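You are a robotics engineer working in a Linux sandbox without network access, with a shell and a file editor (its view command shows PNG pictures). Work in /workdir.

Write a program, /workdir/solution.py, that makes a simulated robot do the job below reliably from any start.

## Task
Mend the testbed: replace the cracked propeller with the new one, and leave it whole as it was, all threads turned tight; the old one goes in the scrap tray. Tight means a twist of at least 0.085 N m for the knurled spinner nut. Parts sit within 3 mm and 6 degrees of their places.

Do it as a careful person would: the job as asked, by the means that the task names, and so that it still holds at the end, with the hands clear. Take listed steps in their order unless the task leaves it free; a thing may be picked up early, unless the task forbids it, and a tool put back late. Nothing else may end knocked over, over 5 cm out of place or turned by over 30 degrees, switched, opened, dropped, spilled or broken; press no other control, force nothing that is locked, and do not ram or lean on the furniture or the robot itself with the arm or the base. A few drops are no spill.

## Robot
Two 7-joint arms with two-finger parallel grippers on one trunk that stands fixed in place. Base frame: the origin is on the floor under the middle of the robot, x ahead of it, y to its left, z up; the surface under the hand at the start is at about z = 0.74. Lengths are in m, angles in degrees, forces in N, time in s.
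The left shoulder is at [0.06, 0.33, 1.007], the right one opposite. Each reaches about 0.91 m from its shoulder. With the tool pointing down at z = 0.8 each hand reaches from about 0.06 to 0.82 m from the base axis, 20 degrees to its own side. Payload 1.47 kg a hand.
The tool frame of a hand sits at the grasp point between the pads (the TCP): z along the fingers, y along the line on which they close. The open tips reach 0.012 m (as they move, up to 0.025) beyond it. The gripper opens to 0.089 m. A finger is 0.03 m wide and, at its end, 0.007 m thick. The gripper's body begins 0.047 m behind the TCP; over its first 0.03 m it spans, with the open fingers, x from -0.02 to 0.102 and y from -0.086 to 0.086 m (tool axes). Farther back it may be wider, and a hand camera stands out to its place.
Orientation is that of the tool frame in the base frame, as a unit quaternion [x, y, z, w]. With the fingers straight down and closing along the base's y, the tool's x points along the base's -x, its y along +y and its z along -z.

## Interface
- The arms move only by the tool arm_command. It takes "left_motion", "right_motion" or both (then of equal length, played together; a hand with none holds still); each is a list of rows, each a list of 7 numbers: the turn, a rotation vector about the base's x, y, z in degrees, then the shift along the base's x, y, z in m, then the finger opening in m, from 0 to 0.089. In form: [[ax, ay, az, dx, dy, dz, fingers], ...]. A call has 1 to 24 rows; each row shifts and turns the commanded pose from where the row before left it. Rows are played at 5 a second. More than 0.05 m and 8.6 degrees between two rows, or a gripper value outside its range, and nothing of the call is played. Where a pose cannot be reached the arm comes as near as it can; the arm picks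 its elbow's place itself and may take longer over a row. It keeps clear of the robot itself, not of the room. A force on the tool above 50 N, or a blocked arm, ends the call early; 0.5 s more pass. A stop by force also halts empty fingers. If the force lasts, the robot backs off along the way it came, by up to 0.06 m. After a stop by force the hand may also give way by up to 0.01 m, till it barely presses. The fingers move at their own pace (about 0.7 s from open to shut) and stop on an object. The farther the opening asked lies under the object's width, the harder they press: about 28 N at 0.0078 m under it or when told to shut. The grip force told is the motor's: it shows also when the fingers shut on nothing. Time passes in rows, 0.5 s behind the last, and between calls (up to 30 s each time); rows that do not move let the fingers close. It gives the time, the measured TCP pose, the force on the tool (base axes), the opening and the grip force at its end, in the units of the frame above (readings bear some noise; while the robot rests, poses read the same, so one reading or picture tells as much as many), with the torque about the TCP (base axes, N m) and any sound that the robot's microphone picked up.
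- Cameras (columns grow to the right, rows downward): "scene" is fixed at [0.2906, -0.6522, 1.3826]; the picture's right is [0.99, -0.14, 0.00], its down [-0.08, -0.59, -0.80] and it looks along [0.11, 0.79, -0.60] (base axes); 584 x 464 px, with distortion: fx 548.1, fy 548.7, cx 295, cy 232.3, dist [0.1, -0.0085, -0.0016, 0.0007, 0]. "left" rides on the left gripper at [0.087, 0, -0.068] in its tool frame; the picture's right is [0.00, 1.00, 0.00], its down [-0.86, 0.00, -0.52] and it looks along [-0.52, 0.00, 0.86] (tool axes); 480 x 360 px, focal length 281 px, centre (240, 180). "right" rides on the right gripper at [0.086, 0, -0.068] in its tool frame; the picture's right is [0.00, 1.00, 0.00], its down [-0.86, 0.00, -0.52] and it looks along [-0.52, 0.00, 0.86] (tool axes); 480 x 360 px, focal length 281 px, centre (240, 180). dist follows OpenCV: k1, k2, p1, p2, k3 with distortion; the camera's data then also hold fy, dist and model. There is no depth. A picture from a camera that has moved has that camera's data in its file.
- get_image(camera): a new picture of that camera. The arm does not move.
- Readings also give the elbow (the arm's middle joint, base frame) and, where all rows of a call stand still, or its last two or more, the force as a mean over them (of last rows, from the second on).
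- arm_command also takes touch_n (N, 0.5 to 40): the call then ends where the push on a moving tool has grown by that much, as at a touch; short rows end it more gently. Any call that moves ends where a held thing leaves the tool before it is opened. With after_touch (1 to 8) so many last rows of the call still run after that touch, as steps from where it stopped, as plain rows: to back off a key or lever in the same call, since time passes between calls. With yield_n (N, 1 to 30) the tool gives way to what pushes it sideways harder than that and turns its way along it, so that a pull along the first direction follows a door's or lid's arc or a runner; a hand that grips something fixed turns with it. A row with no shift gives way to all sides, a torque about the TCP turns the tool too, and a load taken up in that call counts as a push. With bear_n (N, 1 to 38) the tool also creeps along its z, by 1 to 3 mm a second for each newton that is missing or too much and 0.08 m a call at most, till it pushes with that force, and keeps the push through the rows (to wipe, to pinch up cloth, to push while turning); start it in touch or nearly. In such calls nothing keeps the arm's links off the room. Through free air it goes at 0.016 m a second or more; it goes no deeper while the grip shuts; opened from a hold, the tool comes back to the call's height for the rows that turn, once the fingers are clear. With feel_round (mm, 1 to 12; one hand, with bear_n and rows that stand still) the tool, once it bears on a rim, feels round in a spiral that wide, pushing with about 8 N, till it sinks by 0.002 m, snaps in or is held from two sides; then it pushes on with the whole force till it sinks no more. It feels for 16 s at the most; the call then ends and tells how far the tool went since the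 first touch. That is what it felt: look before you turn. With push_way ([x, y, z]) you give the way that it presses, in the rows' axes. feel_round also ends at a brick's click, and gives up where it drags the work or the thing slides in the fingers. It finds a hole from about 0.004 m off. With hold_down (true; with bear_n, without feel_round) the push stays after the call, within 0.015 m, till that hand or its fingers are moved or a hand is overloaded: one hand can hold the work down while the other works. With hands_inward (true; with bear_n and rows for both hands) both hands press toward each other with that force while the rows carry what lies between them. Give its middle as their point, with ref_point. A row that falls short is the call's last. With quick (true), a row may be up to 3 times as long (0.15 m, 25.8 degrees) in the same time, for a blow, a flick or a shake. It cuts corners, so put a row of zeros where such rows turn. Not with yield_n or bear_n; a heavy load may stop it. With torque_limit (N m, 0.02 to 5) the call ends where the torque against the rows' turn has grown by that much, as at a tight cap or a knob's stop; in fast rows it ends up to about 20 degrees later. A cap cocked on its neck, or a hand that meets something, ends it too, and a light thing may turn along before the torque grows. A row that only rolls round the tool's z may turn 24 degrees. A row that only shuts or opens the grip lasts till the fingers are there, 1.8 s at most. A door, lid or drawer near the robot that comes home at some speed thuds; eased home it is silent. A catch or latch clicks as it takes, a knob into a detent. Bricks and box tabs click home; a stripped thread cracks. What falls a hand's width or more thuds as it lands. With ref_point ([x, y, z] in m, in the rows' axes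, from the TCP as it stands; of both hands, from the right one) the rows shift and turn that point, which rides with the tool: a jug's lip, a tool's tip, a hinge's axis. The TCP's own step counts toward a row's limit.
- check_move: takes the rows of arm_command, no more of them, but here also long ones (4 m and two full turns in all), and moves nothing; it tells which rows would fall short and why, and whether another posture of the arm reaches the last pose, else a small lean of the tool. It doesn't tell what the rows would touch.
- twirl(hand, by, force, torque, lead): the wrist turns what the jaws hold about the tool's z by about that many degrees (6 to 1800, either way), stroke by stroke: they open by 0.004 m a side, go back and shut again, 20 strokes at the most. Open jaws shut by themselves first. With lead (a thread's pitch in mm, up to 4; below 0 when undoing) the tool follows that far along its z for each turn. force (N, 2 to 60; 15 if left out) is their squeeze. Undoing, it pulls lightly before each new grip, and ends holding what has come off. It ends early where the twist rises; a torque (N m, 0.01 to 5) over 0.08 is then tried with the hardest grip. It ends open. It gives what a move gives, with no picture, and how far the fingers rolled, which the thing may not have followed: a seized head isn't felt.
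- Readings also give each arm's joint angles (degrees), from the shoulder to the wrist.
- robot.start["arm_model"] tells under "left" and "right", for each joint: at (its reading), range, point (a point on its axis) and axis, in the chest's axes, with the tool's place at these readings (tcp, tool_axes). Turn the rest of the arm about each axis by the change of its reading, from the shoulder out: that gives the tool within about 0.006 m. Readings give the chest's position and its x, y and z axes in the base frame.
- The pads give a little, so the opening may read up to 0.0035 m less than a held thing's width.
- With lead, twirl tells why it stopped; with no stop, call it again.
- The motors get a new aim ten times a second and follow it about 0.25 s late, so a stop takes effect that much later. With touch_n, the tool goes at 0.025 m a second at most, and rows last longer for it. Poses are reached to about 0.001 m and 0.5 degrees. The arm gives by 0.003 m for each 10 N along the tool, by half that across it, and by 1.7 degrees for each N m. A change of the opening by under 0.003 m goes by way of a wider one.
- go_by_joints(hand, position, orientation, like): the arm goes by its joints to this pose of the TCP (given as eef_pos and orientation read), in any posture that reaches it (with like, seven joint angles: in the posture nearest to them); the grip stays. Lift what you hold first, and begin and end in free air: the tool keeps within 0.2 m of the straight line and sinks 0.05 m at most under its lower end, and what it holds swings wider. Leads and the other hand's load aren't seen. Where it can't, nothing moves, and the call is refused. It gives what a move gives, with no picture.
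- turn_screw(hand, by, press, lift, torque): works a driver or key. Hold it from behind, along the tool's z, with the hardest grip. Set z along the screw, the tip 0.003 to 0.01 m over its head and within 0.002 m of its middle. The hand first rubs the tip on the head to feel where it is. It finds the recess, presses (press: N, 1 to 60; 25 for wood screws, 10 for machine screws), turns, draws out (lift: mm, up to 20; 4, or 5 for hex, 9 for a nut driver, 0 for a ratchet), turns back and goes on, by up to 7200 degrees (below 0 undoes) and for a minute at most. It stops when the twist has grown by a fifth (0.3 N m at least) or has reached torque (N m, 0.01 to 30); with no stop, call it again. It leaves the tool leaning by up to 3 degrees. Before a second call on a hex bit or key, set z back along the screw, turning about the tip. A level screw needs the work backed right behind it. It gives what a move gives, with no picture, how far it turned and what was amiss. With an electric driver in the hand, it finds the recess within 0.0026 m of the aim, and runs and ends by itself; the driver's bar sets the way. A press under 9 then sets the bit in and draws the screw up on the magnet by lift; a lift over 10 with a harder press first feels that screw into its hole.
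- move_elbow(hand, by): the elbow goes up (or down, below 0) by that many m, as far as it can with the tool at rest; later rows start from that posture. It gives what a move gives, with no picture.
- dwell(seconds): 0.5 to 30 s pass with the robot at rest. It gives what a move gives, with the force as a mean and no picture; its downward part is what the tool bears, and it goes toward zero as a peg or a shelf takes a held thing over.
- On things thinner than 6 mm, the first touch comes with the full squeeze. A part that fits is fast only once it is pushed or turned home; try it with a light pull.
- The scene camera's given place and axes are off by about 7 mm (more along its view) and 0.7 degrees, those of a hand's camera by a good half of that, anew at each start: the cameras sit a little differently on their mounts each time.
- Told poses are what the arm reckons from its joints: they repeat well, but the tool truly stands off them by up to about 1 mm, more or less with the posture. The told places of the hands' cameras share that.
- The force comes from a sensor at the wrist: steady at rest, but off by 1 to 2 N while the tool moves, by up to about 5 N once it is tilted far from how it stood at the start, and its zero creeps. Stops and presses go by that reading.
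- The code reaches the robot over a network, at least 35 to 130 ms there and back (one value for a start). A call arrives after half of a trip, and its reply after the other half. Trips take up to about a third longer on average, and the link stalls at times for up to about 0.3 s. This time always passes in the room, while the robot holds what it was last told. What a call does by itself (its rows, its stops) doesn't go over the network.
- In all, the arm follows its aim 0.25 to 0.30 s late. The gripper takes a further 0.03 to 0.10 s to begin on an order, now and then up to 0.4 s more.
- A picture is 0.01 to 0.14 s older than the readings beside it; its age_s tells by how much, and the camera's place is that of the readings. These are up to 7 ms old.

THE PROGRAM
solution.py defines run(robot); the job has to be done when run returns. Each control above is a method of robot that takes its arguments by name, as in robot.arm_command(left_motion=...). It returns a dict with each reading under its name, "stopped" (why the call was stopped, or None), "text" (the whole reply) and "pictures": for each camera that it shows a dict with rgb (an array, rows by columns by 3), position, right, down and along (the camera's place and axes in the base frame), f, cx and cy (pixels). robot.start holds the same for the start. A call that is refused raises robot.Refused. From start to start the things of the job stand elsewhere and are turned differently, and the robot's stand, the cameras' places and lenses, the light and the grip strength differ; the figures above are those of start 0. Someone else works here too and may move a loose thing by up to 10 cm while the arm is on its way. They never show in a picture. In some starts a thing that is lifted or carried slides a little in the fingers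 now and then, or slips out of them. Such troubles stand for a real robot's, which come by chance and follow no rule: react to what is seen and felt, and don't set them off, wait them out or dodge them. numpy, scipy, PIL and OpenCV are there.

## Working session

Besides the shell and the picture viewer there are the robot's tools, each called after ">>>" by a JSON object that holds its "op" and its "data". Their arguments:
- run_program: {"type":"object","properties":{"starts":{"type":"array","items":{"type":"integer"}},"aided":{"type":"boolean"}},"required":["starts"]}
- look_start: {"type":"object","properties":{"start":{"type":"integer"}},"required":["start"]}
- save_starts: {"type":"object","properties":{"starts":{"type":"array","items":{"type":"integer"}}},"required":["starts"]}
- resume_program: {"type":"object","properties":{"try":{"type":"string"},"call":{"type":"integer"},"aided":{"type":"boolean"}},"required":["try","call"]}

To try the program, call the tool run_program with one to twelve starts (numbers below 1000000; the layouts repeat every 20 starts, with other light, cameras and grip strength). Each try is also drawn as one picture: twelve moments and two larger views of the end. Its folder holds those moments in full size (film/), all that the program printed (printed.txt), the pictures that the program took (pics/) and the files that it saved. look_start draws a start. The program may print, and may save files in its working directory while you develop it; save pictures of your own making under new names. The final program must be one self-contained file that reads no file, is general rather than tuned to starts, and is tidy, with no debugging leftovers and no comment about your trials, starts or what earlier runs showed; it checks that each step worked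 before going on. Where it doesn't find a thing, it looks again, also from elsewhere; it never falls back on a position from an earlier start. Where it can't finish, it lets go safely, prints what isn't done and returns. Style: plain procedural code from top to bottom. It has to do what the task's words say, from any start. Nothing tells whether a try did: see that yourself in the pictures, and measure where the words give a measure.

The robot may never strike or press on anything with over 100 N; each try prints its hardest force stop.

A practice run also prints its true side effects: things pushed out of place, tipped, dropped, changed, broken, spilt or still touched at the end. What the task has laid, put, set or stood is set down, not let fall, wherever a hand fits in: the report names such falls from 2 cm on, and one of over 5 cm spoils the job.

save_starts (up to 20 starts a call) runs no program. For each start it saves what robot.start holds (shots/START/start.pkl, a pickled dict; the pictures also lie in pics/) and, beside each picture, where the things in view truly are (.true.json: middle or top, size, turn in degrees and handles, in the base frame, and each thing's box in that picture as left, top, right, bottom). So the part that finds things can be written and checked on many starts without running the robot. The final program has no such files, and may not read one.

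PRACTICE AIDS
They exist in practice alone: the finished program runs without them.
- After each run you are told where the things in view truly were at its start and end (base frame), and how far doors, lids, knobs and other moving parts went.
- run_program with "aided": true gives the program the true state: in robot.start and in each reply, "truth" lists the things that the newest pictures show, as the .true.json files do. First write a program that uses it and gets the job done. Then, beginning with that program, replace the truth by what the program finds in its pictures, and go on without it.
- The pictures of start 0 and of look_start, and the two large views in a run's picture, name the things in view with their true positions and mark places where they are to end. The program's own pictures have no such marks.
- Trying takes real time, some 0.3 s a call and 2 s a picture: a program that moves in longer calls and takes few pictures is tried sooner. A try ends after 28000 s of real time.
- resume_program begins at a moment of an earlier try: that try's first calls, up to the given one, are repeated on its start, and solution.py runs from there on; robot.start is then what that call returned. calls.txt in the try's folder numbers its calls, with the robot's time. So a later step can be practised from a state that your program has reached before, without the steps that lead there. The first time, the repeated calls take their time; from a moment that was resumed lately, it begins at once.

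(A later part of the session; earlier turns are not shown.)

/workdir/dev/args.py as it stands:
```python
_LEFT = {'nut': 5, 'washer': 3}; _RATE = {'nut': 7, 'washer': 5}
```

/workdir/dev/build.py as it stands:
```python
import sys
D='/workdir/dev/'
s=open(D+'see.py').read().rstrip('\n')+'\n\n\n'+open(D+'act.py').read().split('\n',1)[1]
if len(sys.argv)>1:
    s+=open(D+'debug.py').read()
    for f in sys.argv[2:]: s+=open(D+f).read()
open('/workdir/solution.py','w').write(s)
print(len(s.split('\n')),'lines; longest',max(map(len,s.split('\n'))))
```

```bash
cd /workdir; sed -n 1,420p dev/act.py
```

```text
from see import *
# ---------------------------------------------------------------- moving
# An arm keeps its commanded pose (aim), the part that it holds, that part's pose in the tool's frame
# (hold) and the poses at which a step went wrong (balked). Both arms share the scene: the testbed's
# pose (bed), where each part was last seen (places) and where it can be put down (rests).
# A hand works with its camera looking outward, a quarter turn to its own side, where the wrist is free.

CRUISE, CARRY, WRIST_MIDDLE = 0.92, 0.843, 140


def make_arm(robot, scene, name, side):
    arm = SimpleNamespace(robot=robot, scene=scene, name=name, side=side, reading=robot.start, opening=WIDEST,
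                          held=None, hold=None, mark=None, mount=None, correction=np.eye(4), balked=[])
    arm.aim = measured(arm)
    return arm


def measured(arm):
    pose = frame(*arm.reading[arm.name + "_eef_pos"])
    pose[:3, :3] = Rotation.from_quat(arm.reading[arm.name + "_orientation"]).as_matrix()
    return pose


def call(arm, control, **arguments):
    """Use one of the robot's controls; why it stopped early, if it did."""
    arm.reading = getattr(arm.robot, control)(**arguments)
    return arm.reading["stopped"] or ""


def row(arm, shift, turn):
    return [float(value) for value in (*turn, *shift, arm.opening)]


def play(arm, shift, turn, count, **options):
    """Spread a shift and a turn over so many rows."""
    rows = [row(arm, np.divide(shift, count), np.divide(turn, count))] * count
    for done in range(0, count, 24):
        stop = call(arm, "arm_command", **{arm.name + "_motion": rows[done:done + 24]}, **options)
        if stop:
            return stop
    return ""


def grip(arm, opening):
    arm.opening = opening
    play(arm, np.zeros(3), np.zeros(3), 1)


def gripping(arm, part):
    return -0.003 < arm.reading[arm.name + "_grip_width"] - part.width < 0.007


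def plumb(tool):
    """The tool's pose, swung about its closing line till it points down."""
    return frame(*tool[:3, 3], heading(tool @ frame(yaw=90)) - 90) @ DOWN


def swing(arm, tool):
    """How far the hand is turned toward its own side, counted within the wrist's range."""
    return (arm.side * heading(plumb(tool) @ DOWN) + 35) % 360 - 35


def unwind(arm, goal):
    """Roll the long way round where the short way would wind the wrist up."""
    roll = difference(arm.aim, goal)[1][2]
    wound = arm.reading[arm.name + "_joint angles"][6] + WRIST_MIDDLE + arm.side * roll
    turns = round((swing(arm, goal) - wound) / 360)
    if abs(roll) > 20 and turns:
        roll += arm.side * 360 * turns
        if play(arm, np.zeros(3), [0, 0, roll], int(abs(roll) / 20) + 1):
            raise Mishap("the wrist was stopped")
        arm.aim = arm.aim @ frame(yaw=-roll)


def move(arm, goal, pace=0.04, touch=None):
    """Go straight to a pose; with touch (N), stop at a contact and tell whether there was one."""
    unwind(arm, goal)
    shift, turn = difference(arm.aim, goal)
    count = int(max(norm(shift) / (min(pace, 0.012) if arm.held else pace), norm(turn) / 8)) + 1
    stop = play(arm, shift, turn, count, **({"touch_n": touch} if touch else {}))
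    left, skew = difference(measured(arm), goal)
    if arm.held and not gripping(arm, arm.held):
        raise Mishap(f"the {arm.held.name} has slipped out")
    if touch and "as much as was asked" in stop:
        arm.aim = frame(*-shift * (left @ shift) / max(shift @ shift, 1e-9)) @ goal
        return True
    if stop or norm(left) > 0.004 or norm(skew) > 2.5:
        arm.aim = measured(arm)
        raise Mishap(f"the {arm.name} hand did not get there: {stop or 'out of reach'}")
    arm.aim = goal
    return False


def ease(arm, goal, touch=8):
    """Go slowly along a way that ought to be free."""
    if move(arm, goal, pace=0.005, touch=touch):
        raise Mishap(f"the {arm.name} hand met something on its way")


def travel(arm, goal):
    """Rise clear of the work if the way is long, go across, and come down with care."""
    shift, turn = difference(arm.aim, goal)
    far = norm(shift[:2]) > 0.01 or norm(turn) > 10
    clear = CARRY + arm.held.grip if arm.held else CRUISE
    if far and arm.aim[2, 3] < clear - 0.002:
        move(arm, at_height(arm.aim, clear), pace=0.015)
    above = at_height(goal, max(goal[2, 3], min(arm.aim[2, 3], CRUISE + 0.02)))
    if far and max(tilt(arm.aim @ DOWN), tilt(goal @ DOWN)) > 30:
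        move(arm, plumb(arm.aim))
        move(arm, plumb(above))
    move(arm, above)
    if above[2, 3] > goal[2, 3]:
        ease(arm, goal)


def outward(arm, place, z, back=0.0):
    """The tool's pose at a height over a place, drawn back so that the camera sees more of it."""
    return frame(*place[:2, 3], z, 90 * arm.side) @ frame(x=-back) @ DOWN


def withdraw(arm):
    travel(arm, frame(0.28, arm.side * 0.48, 1.08, arm.side * 140) @ DOWN)


def clearance(arm, part, tool):
    """How near fingers and hand, in this pose, come to the testbed and to the other things."""
    places = arm.scene.places
    points = [apply(places[other.name], other.bulk) for other in LOOSE if other is not part and other.name in places]
    x, y, z = apply(inv(tool), np.vstack(points + [apply(arm.scene.bed, FIXTURES)])).T
    fingers = np.max([abs(x) - 0.015, abs(y) - part.opening / 2 - 0.02 + z / 2, z - 0.025], 0)
    body = np.max([-0.03 - x, x - 0.102, abs(y) - 0.086, z + 0.047], 0)
    return np.minimum(fingers, body).min()


# ---------------------------------------------------------------- looking

def look(arm):
    """A picture of the hand's camera at rest."""
    call(arm, "dwell", seconds=0.5)
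    view = make_view(arm.robot.get_image(camera=arm.name)["pictures"][arm.name], arm.correction)
    if arm.mount is None:
        view.tool = measured(arm)
    else:
        view.tool = view.told @ inv(arm.mount)
        arm.aim = mean_pose([arm.aim, view.tool])
    return view


def look_from(arm, station):
    """A picture from a station, or from as near to it as the hand gets."""
    try:
        travel(arm, station)
    except Mishap:
        if arm.held and not gripping(arm, arm.held):
            raise
    return look(arm)


def find_testbed(arm):
    """The testbed's rough pose, from where the hand stands or else from along the table."""
    for station in (arm.aim, frame(0.35, 0.2, 1.1) @ DOWN, frame(0.35, 0.0, 1.1) @ DOWN):
        view = look_from(arm, station)
        guesses = spot(view, PLATE, station, TABLE, 0.4)
        if guesses:
            pose, share = fit(view, PLATE.shapes, guesses, [0.01, 0.01, 0.01, 0, 0, 5], (12, 8, 4, 2))
            if share > 0.4:
                return frame(*pose[:2, 3], TABLE, wrap(heading(pose), 90))
    raise Mishap("the testbed was not found")


def calibrate(arm):
    """Find how the hand's camera truly sits, from the open fingers and the testbed's plate."""
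    arm.opening, bed = WIDEST, arm.scene.bed
    views = [look_from(arm, outward(arm, bed @ frame(x=-nearer), z, back))
             for nearer, back, z in ((0.04, 0.04, 1.0), (0.025, 0.03, 0.97), (0.01, 0.025, 0.94))]
    mount = mean_pose([inv(view.tool) @ view.told for view in views])

    def fingers(start):
        return [(view, FINGERS, lambda step: inv(mount @ start @ nudge(step))) for view in views]

    def plate(view):
        return view, PLATE.shapes, lambda step: inv(view.told @ rough @ nudge(step)) @ bed @ frame(*step[6:])

    rough = nudge(solve(fingers(np.eye(4)), [0.005, 0.005, 0.008, 0, 0, 0], (20, 20, 12, 6, 3)))
    views[0].camera = views[0].told @ rough
    bed, _ = fit(views[0], PLATE.shapes, [bed], [0.01, 0.01, 0, 0, 0, 5], (12, 8, 4))
    step = solve(fingers(rough) + [plate(view) for view in views],
                 [0.003] * 3 + [0.4] * 3 + [0.005, 0.005, 0.0002, 2], (6, 4, 3, 2, 2))
    correction, bed = rough @ nudge(step), bed @ frame(*step[6:])
    views[0].camera = views[0].told @ correction
    if min(agreement(views[0], PLATE.shapes, bed), agreement(views[0], FINGERS, views[0].told @ inv(mount))) < 0.2:
        raise Mishap(f"the {arm.name} camera could not be calibrated")
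    arm.mount, arm.correction, arm.scene.bed = mount, correction, at_height(bed, TABLE)


def find_axis(arm, view):
    """Place the testbed anew, as the arm's error changes with its posture."""
    pose, share = fit(view, PLATE.shapes, [arm.scene.bed], [0.002, 0.002, 0.0002, 0, 0, 0.3], (4, 2, 2))
    if share > PLATE.proof and apart(pose, arm.scene.bed) < 0.002:
        arm.scene.bed = at_height(pose, TABLE)


def seat(arm, part):
    """Where a part belongs on the testbed."""
    return at_height(arm.scene.bed, part.home) @ frame(yaw=arm.scene.blades if part in (OLD, NEW) else 90)


def sits(arm, part, pose):
    error = inv(seat(arm, part)) @ pose
    return norm(error[:3, 3]) < 0.003 and tilt(error) < 4 and abs(wrap(heading(error), part.period)) < 4


def mounted(arm, pose):
    return apart(pose, arm.scene.bed) < 0.015 and pose[2, 3] > PLATE_TOP + 0.02


def lying(pose):
    return tilt(pose) > 45


def footing(part, pose):
    """The level pose under a part that stands or lies."""
    return pose @ inv(part.toppled) if lying(pose) else pose


def floors(arm, part, pose):
    """The heights at which a part may stand in this place."""
    x, y = (inv(arm.scene.bed) @ pose)[:2, 3]
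    offset = max(abs(x), abs(y))
    if offset > PLATE_WIDTH / 2:
        return part.floors if np.hypot(x, y) < (0.3 if part.period == ROUND else 0.45) else ()
    return () if part is TRAY else (part.home,) if offset < 0.015 else (PLATE_TOP,)


def refine_small(arm, view, part, guess):
    """The pose near a guess that suits a round part best: on the shaft, on its foot or on its side."""
    if mounted(arm, guess):
        heights = [frame(z=lift) @ seat(arm, part) for lift in (0, 0.004, 0.008, 0.012)]
        pose, share = fit(view, part.shapes[:1], heights, [0.0002, 0.0002, 0.003, 0, 0, 0])
        hidden_hole = 0.15 if part is WASHER else 0
        return seat(arm, part) if sits(arm, part, pose) else pose, share + hidden_hole
    if lying(guess):
        guess = guess @ frame(z=part.level) @ frame(x=-part.toppled[2, 3]) @ nudge([0, 0, 0, 0, 90, 0])
    pose, share = fit(view, part.shapes, [guess], [0.003, 0.003, 0, 0, 0, 0])
    middle = frame(x=part.level - part.toppled[0, 3]) @ part.toppled
    shapes = [(apply(middle, corners), weight) for corners, weight in part.shapes]
    fallen, fallen_share = fit(view, shapes, [guess @ frame(yaw=yaw) for yaw in range(0, 360, 30)],
                               [0.003, 0.003, 0, 0, 0, 15])
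    return (fallen @ middle, fallen_share) if fallen_share > share + 0.05 else (pose, share)


def refine_large(view, part, guess):
    if part is GUARD:
        knob, _ = fit(view, part.shapes[:1], [guess], [0.005, 0.005, 0, 0, 0, 0])
        guess = max((knob @ frame(yaw=yaw) for yaw in range(45)), key=lambda pose: agreement(view, part.shapes, pose))
    pose, share = fit(view, part.shapes, [guess], [0.003, 0.003, 0.0005, 0.5, 0.5, 3])
    if part is GUARD:
        pose = max((pose, pose @ frame(yaw=45)), key=lambda pose: agreement(view, EYELETS, pose))
    return pose, share


def find(arm, view, part, around, span):
    """The pose of a part that lies free near the given one, or None if it is not seen."""
    def refine(guess):
        return refine_small(arm, view, part, guess) if part.period == ROUND else refine_large(view, part, guess)

    if apart(view.tool, arm.scene.bed) < 0.03:
        find_axis(arm, view)
    pose, share = refine(around)
    if part.period != ROUND or share < part.proof:
        heights = part.floors + (() if part is TRAY else (PLATE_TOP, part.home))
        others = [refine(guess) for z in heights for guess in spot(view, part, around, z, span)
                  if z in floors(arm, part, guess)]
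        pose, share = max([(pose, share)] + others, key=lambda found: found[1])
    return pose if share >= part.proof else None


def approach(arm, part, pose):
    """The level pose at a part's foot over which the hand had best take it. Where room is short, a
    small part is taken off its middle or askew."""
    def merit(way):
        level, drawback = way
        tool = level @ frame(z=part.grip) @ DOWN
        tried = any(apart(tool, other) < 0.02 and norm(difference(tool, other)[1]) < 40 for other in arm.balked)
        room = min(clearance(arm, part, tool), 0.008)
        return room - drawback - 0.006 * tried - 5e-6 * abs(swing(arm, tool) - 90) - (not 10 < swing(arm, tool) < 275)

    if part.period != ROUND:
        return frame(*pose[:3, 3], arm.side * np.clip(60 + wrap(arm.side * heading(pose) - 60, part.period), -12, 135))
    if mounted(arm, pose):
        return frame(*pose[:3, 3], arm.side * 90)
    middle, ways = frame(*pose[:3, 3]), []
    if lying(pose):
        ways.append((footing(part, pose), 0))
        middle = ways[0][0] @ frame(x=part.toppled[0, 3] - part.level)
    for yaw, offset in product(range(0, 360, 15), (0, -0.008, 0.008)):
        askew = 0 if not lying(pose) else 0.005 if yaw % 180 == 0 else 0.0065
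        ways.append((middle @ frame(yaw=yaw) @ frame(x=offset), askew + abs(offset) / 3))
    return max(ways, key=merit)[0]


def search(arm, part, first):
    """Look over the table from one station after another."""
    stations = [(0.08, 0.08, 90), (0.08, -0.12, 90), (0.14, 0.02, 20), (0.14, 0.18, 20), (0.08, -0.02, 200),
                (0.08, -0.3, 90)]
    for back, aside, turn in stations[first:] + stations[:first]:
        station = arm.scene.bed @ frame(-back, arm.side * aside, 0.22, arm.side * turn)
        pose = find(arm, look_from(arm, station @ DOWN), part, at_height(station, TABLE), 0.3)
        if pose is not None:
            return pose
    raise Mishap(f"the {part.name} was not found")


def locate(arm, part):
    """Hover over a part till it is seen where it was seen before; its pose."""
    places = arm.scene.places
    hover = frame(x=-0.03, z=0.16) if part is TRAY else frame(z=part.grip + 0.035)
    if part is WASHER:
        places.setdefault(part.name, seat(arm, part))
    for tries in range(6):
        if part.name not in places:
            places[part.name] = search(arm, part, max(tries - 1, 0))
        if part.period == ROUND:
            make_room(arm, part)
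        travel(arm, approach(arm, part, places[part.name]) @ hover @ DOWN)
        last = places.pop(part.name)
        pose = find(arm, look(arm), part, last, 0.12)
        if pose is not None:
            places[part.name] = pose
            if apart(last, pose) < 0.009 and abs(wrap(heading(last) - heading(pose), part.period)) < 20:
                return pose
    raise Mishap(f"the {part.name} could not be made out")


def in_hand(view, part, hold):
    """A part's pose in the tool's frame, allowing for a slide from the given one, and its agreement."""
    if part.period == ROUND:
        slides, spread = [frame(z=z) for z in (0, -0.004, 0.004)], [0, 0, 0.003, 0, 0, 0]
    else:
        steps = np.diag([0.005, 0, 0.005, 0, 5, 5])[[0, 2, 4, 5]]
        slides = [frame(z=0.012) @ nudge(step) @ frame(z=-0.012) for step in (np.zeros(6), *steps, *-steps)]
        spread = [0.003, 0.001, 0.003, 0.5, 3, 3]
    pose, share = fit(view, part.shapes, [view.tool @ slide @ hold for slide in slides], spread, (8, 5, 3, 2))
    return inv(view.tool) @ pose, share


def check_hold(arm, view):
    """Follow a slide of the held part; a small round one shows only that it slid, not how."""
    hold, share = in_hand(view, arm.held, arm.hold)
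    if arm.held.period == ROUND:
        if abs(hold[2, 3] - arm.mark[2, 3]) > 0.002:
            raise Mishap(f"the {arm.held.name} has slid in the fingers")
    elif share < arm.held.proof:
        raise Mishap(f"the {arm.held.name} is not seen in the fingers")
    else:
        arm.hold = hold


def free_spots(arm, wish, radius):
    """Places where the table is bare within the radius, or nearly so; the nearest to the wished one first."""
    for need, back in product((radius, radius - 0.009), (0, -0.06, 0.06)):
        view = look_from(arm, outward(arm, wish, TABLE + 0.06 + 2 * radius, radius / 2 + back))
        places, rgb = plan(view, wish, TABLE, radius + 0.12, 0.002)
        shade = np.log(cv2.GaussianBlur(rgb.mean(2), (0, 0), 0.8) + 0.02)
        bare = (chroma(cv2.blur(rgb, (3, 3)))[1] < 0.2) & (shade > -1.2) & (norm(np.gradient(shade), axis=0) < 0.07)
        room = cv2.distanceTransform(np.pad(bare, 1).astype(np.uint8), cv2.DIST_L2, 5)[1:-1, 1:-1] * 0.002
        spots = places[room >= need]
        if len(spots):
            return [frame(*spot, 90 * arm.side) for spot in spots[norm(spots - wish[:3, 3], axis=1).argsort()]]
    raise Mishap("there is no free room on the table")


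# ---------------------------------------------------------------- handling

SQUEEZE, PITCH, TIGHT, LEAN = 0.01, 0.8, 0.15, 23


def twirl(arm, by, **options):
    arm.opening = NUT.opening
    stop = call(arm, "twirl", hand=arm.name, by=by, force=20, lead=PITCH * float(np.sign(by)), **options)
    arm.aim = measured(arm)
    return stop


def unscrew(arm):
    """Undo the nut between the fingers till it comes off in them."""
    height = arm.aim[2, 3]
    for _ in range(6):
        stop = twirl(arm, -1800)
        if "come off" in stop:
            arm.opening = NUT.width - SQUEEZE
            return
        if stop:
            raise Mishap(f"undoing the nut stopped: {stop}")
        height = min(height + 0.002, SHAFT_TOP - 0.002 + NUT.grip)
        ease(arm, at_height(arm.aim, height))
    raise Mishap("the nut does not come off")


def grasp(arm, part):
    """Take a part from wherever it lies and lift it clear."""
    arm.opening = part.opening
    pose = locate(arm, part)
    level = approach(arm, part, pose)
    goal = level @ frame(z=part.grip) @ DOWN
    hold = inv(goal) @ pose
    if not lying(pose):
        hold = hold @ frame(yaw=part.period * round((heading(level) - heading(pose)) / part.period))
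    travel(arm, at_height(goal, arm.aim[2, 3]))
    if move(arm, goal, pace=0.004, touch=4):
        move(arm, frame(z=0.002) @ arm.aim)
    if arm.aim[2, 3] > goal[2, 3] + 0.007:
        raise Mishap(f"the fingers do not get down to the {part.name}")
    if not lying(pose):
        arm.mark, share = in_hand(look(arm), part, hold)
        if norm(arm.mark[:3, 3] - hold[:3, 3]) > 0.004 or (part.period != ROUND and share < part.proof):
            raise Mishap(f"the {part.name} is not between the fingers")
    grip(arm, part.width - SQUEEZE)
    if not gripping(arm, part):
        grip(arm, part.opening)
```

```bash
cd /workdir; sed -n 420,670p dev/act.py
```

```text
        grip(arm, part.opening)
        raise Mishap(f"the fingers missed the {part.name}")
    if part is NUT and mounted(arm, pose):
        unscrew(arm)
    arm.held, arm.hold, arm.balked = part, hold, []
    del arm.scene.places[part.name]
    ease(arm, frame(z=0.026 if mounted(arm, pose) else 0.015) @ arm.aim, touch=15)


def foot(arm):
    return (arm.aim @ arm.hold)[2, 3]


def release(arm, place):
    part, arm.held = arm.held, None
    arm.scene.places[part.name] = place
    grip(arm, part.opening)


def set_down(arm, place):
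    """Lower the held part till it stands in that place, and let go."""
    travel(arm, frame(z=0.03) @ place @ inv(arm.hold))
    if arm.held.period != ROUND:
        check_hold(arm, look(arm))
    travel(arm, frame(z=0.012) @ place @ inv(arm.hold))
    touched = move(arm, frame(z=-0.012) @ place @ inv(arm.hold), pace=0.0015, touch=3)
    if not touched or foot(arm) > place[2, 3] + 0.009:
        raise Mishap(f"the {arm.held.name} did not come to rest")
    release(arm, place if lying(place) else frame(*place[:3, 3], heading(place)))


def leaning(arm, place):
    """For a part held on its side: a pose from which it falls onto its foot, and which the hand can reach."""
    def merit(pose):
        return min(clearance(arm, arm.held, pose @ inv(arm.hold)), 0.01) - 1e-5 * abs(wrap(heading(pose) - 110, 360))

    poses = [place @ frame(yaw=yaw) @ nudge([0, 0, 0, 0, -LEAN, 0]) for yaw in range(-70, 181, 20)]
    for pose in sorted(poses, key=merit, reverse=True):
        goal = pose @ inv(arm.hold)
        above = at_height(goal, arm.aim[2, 3])
        move(arm, plumb(above))
        rows = [row(arm, *difference(arm.aim, above)), row(arm, *difference(above, goal))]
        if "every row is in reach" in arm.robot.check_move(**{arm.name + "_motion": rows})["text"]:
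            return pose
    raise Mishap(f"the {arm.held.name} cannot be stood up")


def held_as(arm, pose):
    """Whether the held part lies in the fingers as it would in that pose under the hand."""
    error = inv(pose) @ frame(z=arm.held.grip) @ DOWN @ arm.hold
    return norm(error[:3, 3]) < 0.002 and tilt(error) < 5


def park(arm):
    """Put the held nut or washer on the table before the testbed, on its foot if the grip allows."""
    place = free_spots(arm, arm.scene.bed @ frame(-0.14, 0.05), 0.037)[0]
    if held_as(arm, arm.held.toppled):
        set_down(arm, leaning(arm, place))
    else:
        poses = [place @ frame(z=arm.held.grip, yaw=yaw) @ DOWN @ arm.hold for yaw in range(-70, 161, 10)]
        set_down(arm, min(poses, key=lambda pose: abs(wrap(heading(footing(arm.held, pose)) - 90, 360))))


def pick(arm, part):
    """Get a part into the hand, upright and by its middle."""
    for _ in range(5):
        if arm.held is not part:
            grasp(arm, part)
        if part.period != ROUND or held_as(arm, frame()):
            return
        park(arm)
    raise Mishap(f"the {part.name} does not stand")


def take_off(arm, part):
    """Take a part off the testbed and stand it on the table."""
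    pick(arm, part)
    if part is GUARD:
        set_down(arm, arm.scene.rests[part.name])
    else:
        park(arm)
    if mounted(arm, locate(arm, part)):
        raise Mishap(f"the {part.name} is still on the testbed")


def make_room(arm, part):
    """Stand the guard elsewhere if a small part has come to lie by it or under it."""
    scene, opening = arm.scene, arm.opening
    small = [scene.places[other.name] for other in (NUT, WASHER) if other.name in scene.places]
    rest = max(scene.guard_spots, key=lambda spot: min(apart(spot, pose) for pose in small))
    gap = apart(scene.places[GUARD.name], scene.places[part.name])
    if gap < 0.125 and apart(rest, scene.places[part.name]) > gap + 0.015:
        scene.rests[GUARD.name] = rest
        attempt(take_off, arm, GUARD)
        arm.opening = opening


def scrap(arm):
    """Lay the cracked propeller in the tray."""
    pick(arm, OLD)
    arm.scene.rests[OLD.name] = at_height(approach(arm, TRAY, locate(arm, TRAY)), TRAY_FLOOR)
    set_down(arm, arm.scene.rests[OLD.name])
    pose = locate(arm, OLD)
    corners = apply(inv(locate(arm, TRAY)) @ pose, np.vstack([corners for corners, _ in OLD.shapes]))
    if (np.abs(corners).max(0) > TROUGH.max(0)).any():
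        raise Mishap("the cracked propeller does not lie in the tray")


def insert(arm, part):
    """Bring a part over the shaft or the pins, line it up by sight and lower it till it bears."""
    pick(arm, part)
    for z in (CARRY, (PIN_TOP if part is GUARD else SHAFT_TOP) + 0.005):
        travel(arm, at_height(seat(arm, part), z) @ inv(arm.hold))
        view = look(arm)
        find_axis(arm, view)
        check_hold(arm, view)
    travel(arm, at_height(seat(arm, part), z) @ inv(arm.hold))
    move(arm, frame(z=-0.008) @ seat(arm, part) @ inv(arm.hold), pace=0.0015, touch=3)
    if foot(arm) > part.home + 0.002:
        stop = play(arm, np.zeros(3), np.zeros(3), 2, bear_n=5, feel_round=4)
        arm.aim = measured(arm)
        if not gripping(arm, part) or foot(arm) > part.home + (0.008 if "it sank" in stop else 0.003):
            raise Mishap(f"the {part.name} does not go on")
    if part is GUARD:
        check_hold(arm, look(arm))
        if not sits(arm, part, arm.aim @ arm.hold):
            raise Mishap("the guard has missed its pins")


def put_on(arm, part):
    insert(arm, part)
    release(arm, seat(arm, part))
    if not sits(arm, part, locate(arm, part)):
        raise Mishap(f"the {part.name} does not sit right")


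def screw_on(arm):
    """Start the nut on its thread, take it anew and turn it tight, with the fingertips over the washer."""
    insert(arm, NUT)
    arm.held, arm.scene.places[NUT.name] = None, arm.aim @ arm.hold
    twirl(arm, 360)
    if not mounted(arm, locate(arm, NUT)):
        raise Mishap("the nut did not stay on the shaft")
    goal = frame(z=0.002) @ seat(arm, NUT) @ frame(z=NUT.grip) @ DOWN
    travel(arm, goal)
    for _ in range(5):
        stop = twirl(arm, 1800, torque=TIGHT)
        if stop:
            break
        ease(arm, at_height(arm.aim, goal[2, 3]))
    if not sits(arm, NUT, locate(arm, NUT)) or "rose to the torque" not in stop:
        raise Mishap("the nut is not down and tight")


# ---------------------------------------------------------------- the job

def recover(arm):
    """After a mishap get clear of the work. A part that is caught is let go; a small one that is
    free is parked, so as to grip it anew."""
    call(arm, "dwell", seconds=2)
    arm.aim, part = measured(arm), arm.held
    if part and not gripping(arm, part):
        arm.held = None
    if not arm.held:
        grip(arm, max(arm.opening, part.opening if part else NUT.opening))
    if arm.aim[2, 3] < CRUISE and move(arm, frame(z=0.025) @ arm.aim, pace=0.002, touch=7) and arm.held:
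        release(arm, arm.aim @ arm.hold)
    if arm.held and part.period == ROUND:
        park(arm)


def attempt(step, arm, *arguments):
    """Do a step, and do it again after a mishap."""
    for tries in range(10):
        try:
            if tries:
                recover(arm)
            return step(arm, *arguments)
        except (Mishap, arm.robot.Refused) as mishap:
            print(f"Mishap: {mishap}")
            arm.balked.append(arm.aim)
    raise Defeat("a step failed again and again")


def let_go(arm):
    """Put down what the hand still holds, and take the hand away."""
    recover(arm)
    if arm.held:
        place = arm.scene.rests[arm.held.name]
        travel(arm, frame(z=0.04) @ place @ inv(arm.hold))
        move(arm, frame(z=-0.03) @ place @ inv(arm.hold), pace=0.0015, touch=3)
        release(arm, place)
    withdraw(arm)


def run(robot):
    scene = SimpleNamespace(bed=None, blades=-90, places={}, rests={}, guard_spots=[])
    left, right = make_arm(robot, scene, "left", 1), make_arm(robot, scene, "right", -1)
    to_do = ["take off guard, nut and washer", "lay the cracked propeller in the tray",
             "fit the new propeller, the washer and the nut", "fit the guard"]
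    try:
        attempt(withdraw, right)
        scene.bed = attempt(find_testbed, left)
        attempt(calibrate, left)
        scene.places = {part.name: seat(left, part) for part in (GUARD, NUT, WASHER, OLD)}
        scene.guard_spots = attempt(free_spots, left, scene.bed @ frame(0.02, 0.215), 0.098)
        scene.rests[GUARD.name] = scene.guard_spots[0]
        attempt(take_off, left, GUARD)
        scene.blades = wrap(heading(inv(scene.bed) @ attempt(locate, left, OLD)) + 90, 180) - 90
        attempt(take_off, left, NUT)
        attempt(take_off, left, WASHER)
        attempt(withdraw, left)
        to_do.pop(0)

        attempt(calibrate, right)
        scene.rests[NEW.name] = approach(right, NEW, attempt(locate, right, NEW))
        scene.rests[OLD.name] = approach(right, TRAY, attempt(locate, right, TRAY))
        attempt(scrap, right)
        to_do.pop(0)

        for tries in range(3):
            if tries:
                attempt(take_off, left, NUT)
                attempt(take_off, left, WASHER)
                attempt(withdraw, left)
            attempt(put_on, right, NEW)
            attempt(withdraw, right)
            attempt(put_on, left, WASHER)
            attempt(screw_on, left)
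            if sits(left, NEW, attempt(locate, left, NEW)):
                break
        else:
            raise Defeat("the new propeller does not stay in line")
        to_do.pop(0)

        attempt(put_on, left, GUARD)
        to_do = ["take the hand away"]
        attempt(withdraw, left)
        print("The testbed is mended.")
    except Defeat as defeat:
        print(f"Stopped: {defeat}. Not done: {'; '.join(to_do)}.")
        for arm in (left, right):
            try:
                let_go(arm)
            except (Mishap, robot.Refused) as mishap:
                print(f"The {arm.name} hand is not clear: {mishap}")
```

```bash
cd /workdir/dev; cp act.py act_v3.py; python3 build.py debug slips.py args.py; ls ../runs | tail -20
```

```text
1084 lines; longest 309
021_start17
021_start2
021_start4
022_start1
022_start17
022_start3
022_start5
022_start6
022_start7
022_start8
022_start9
023_start0
024_start12
024_start13
024_start16
024_start17
024_start18
024_start19
024_start6
024_start7
```

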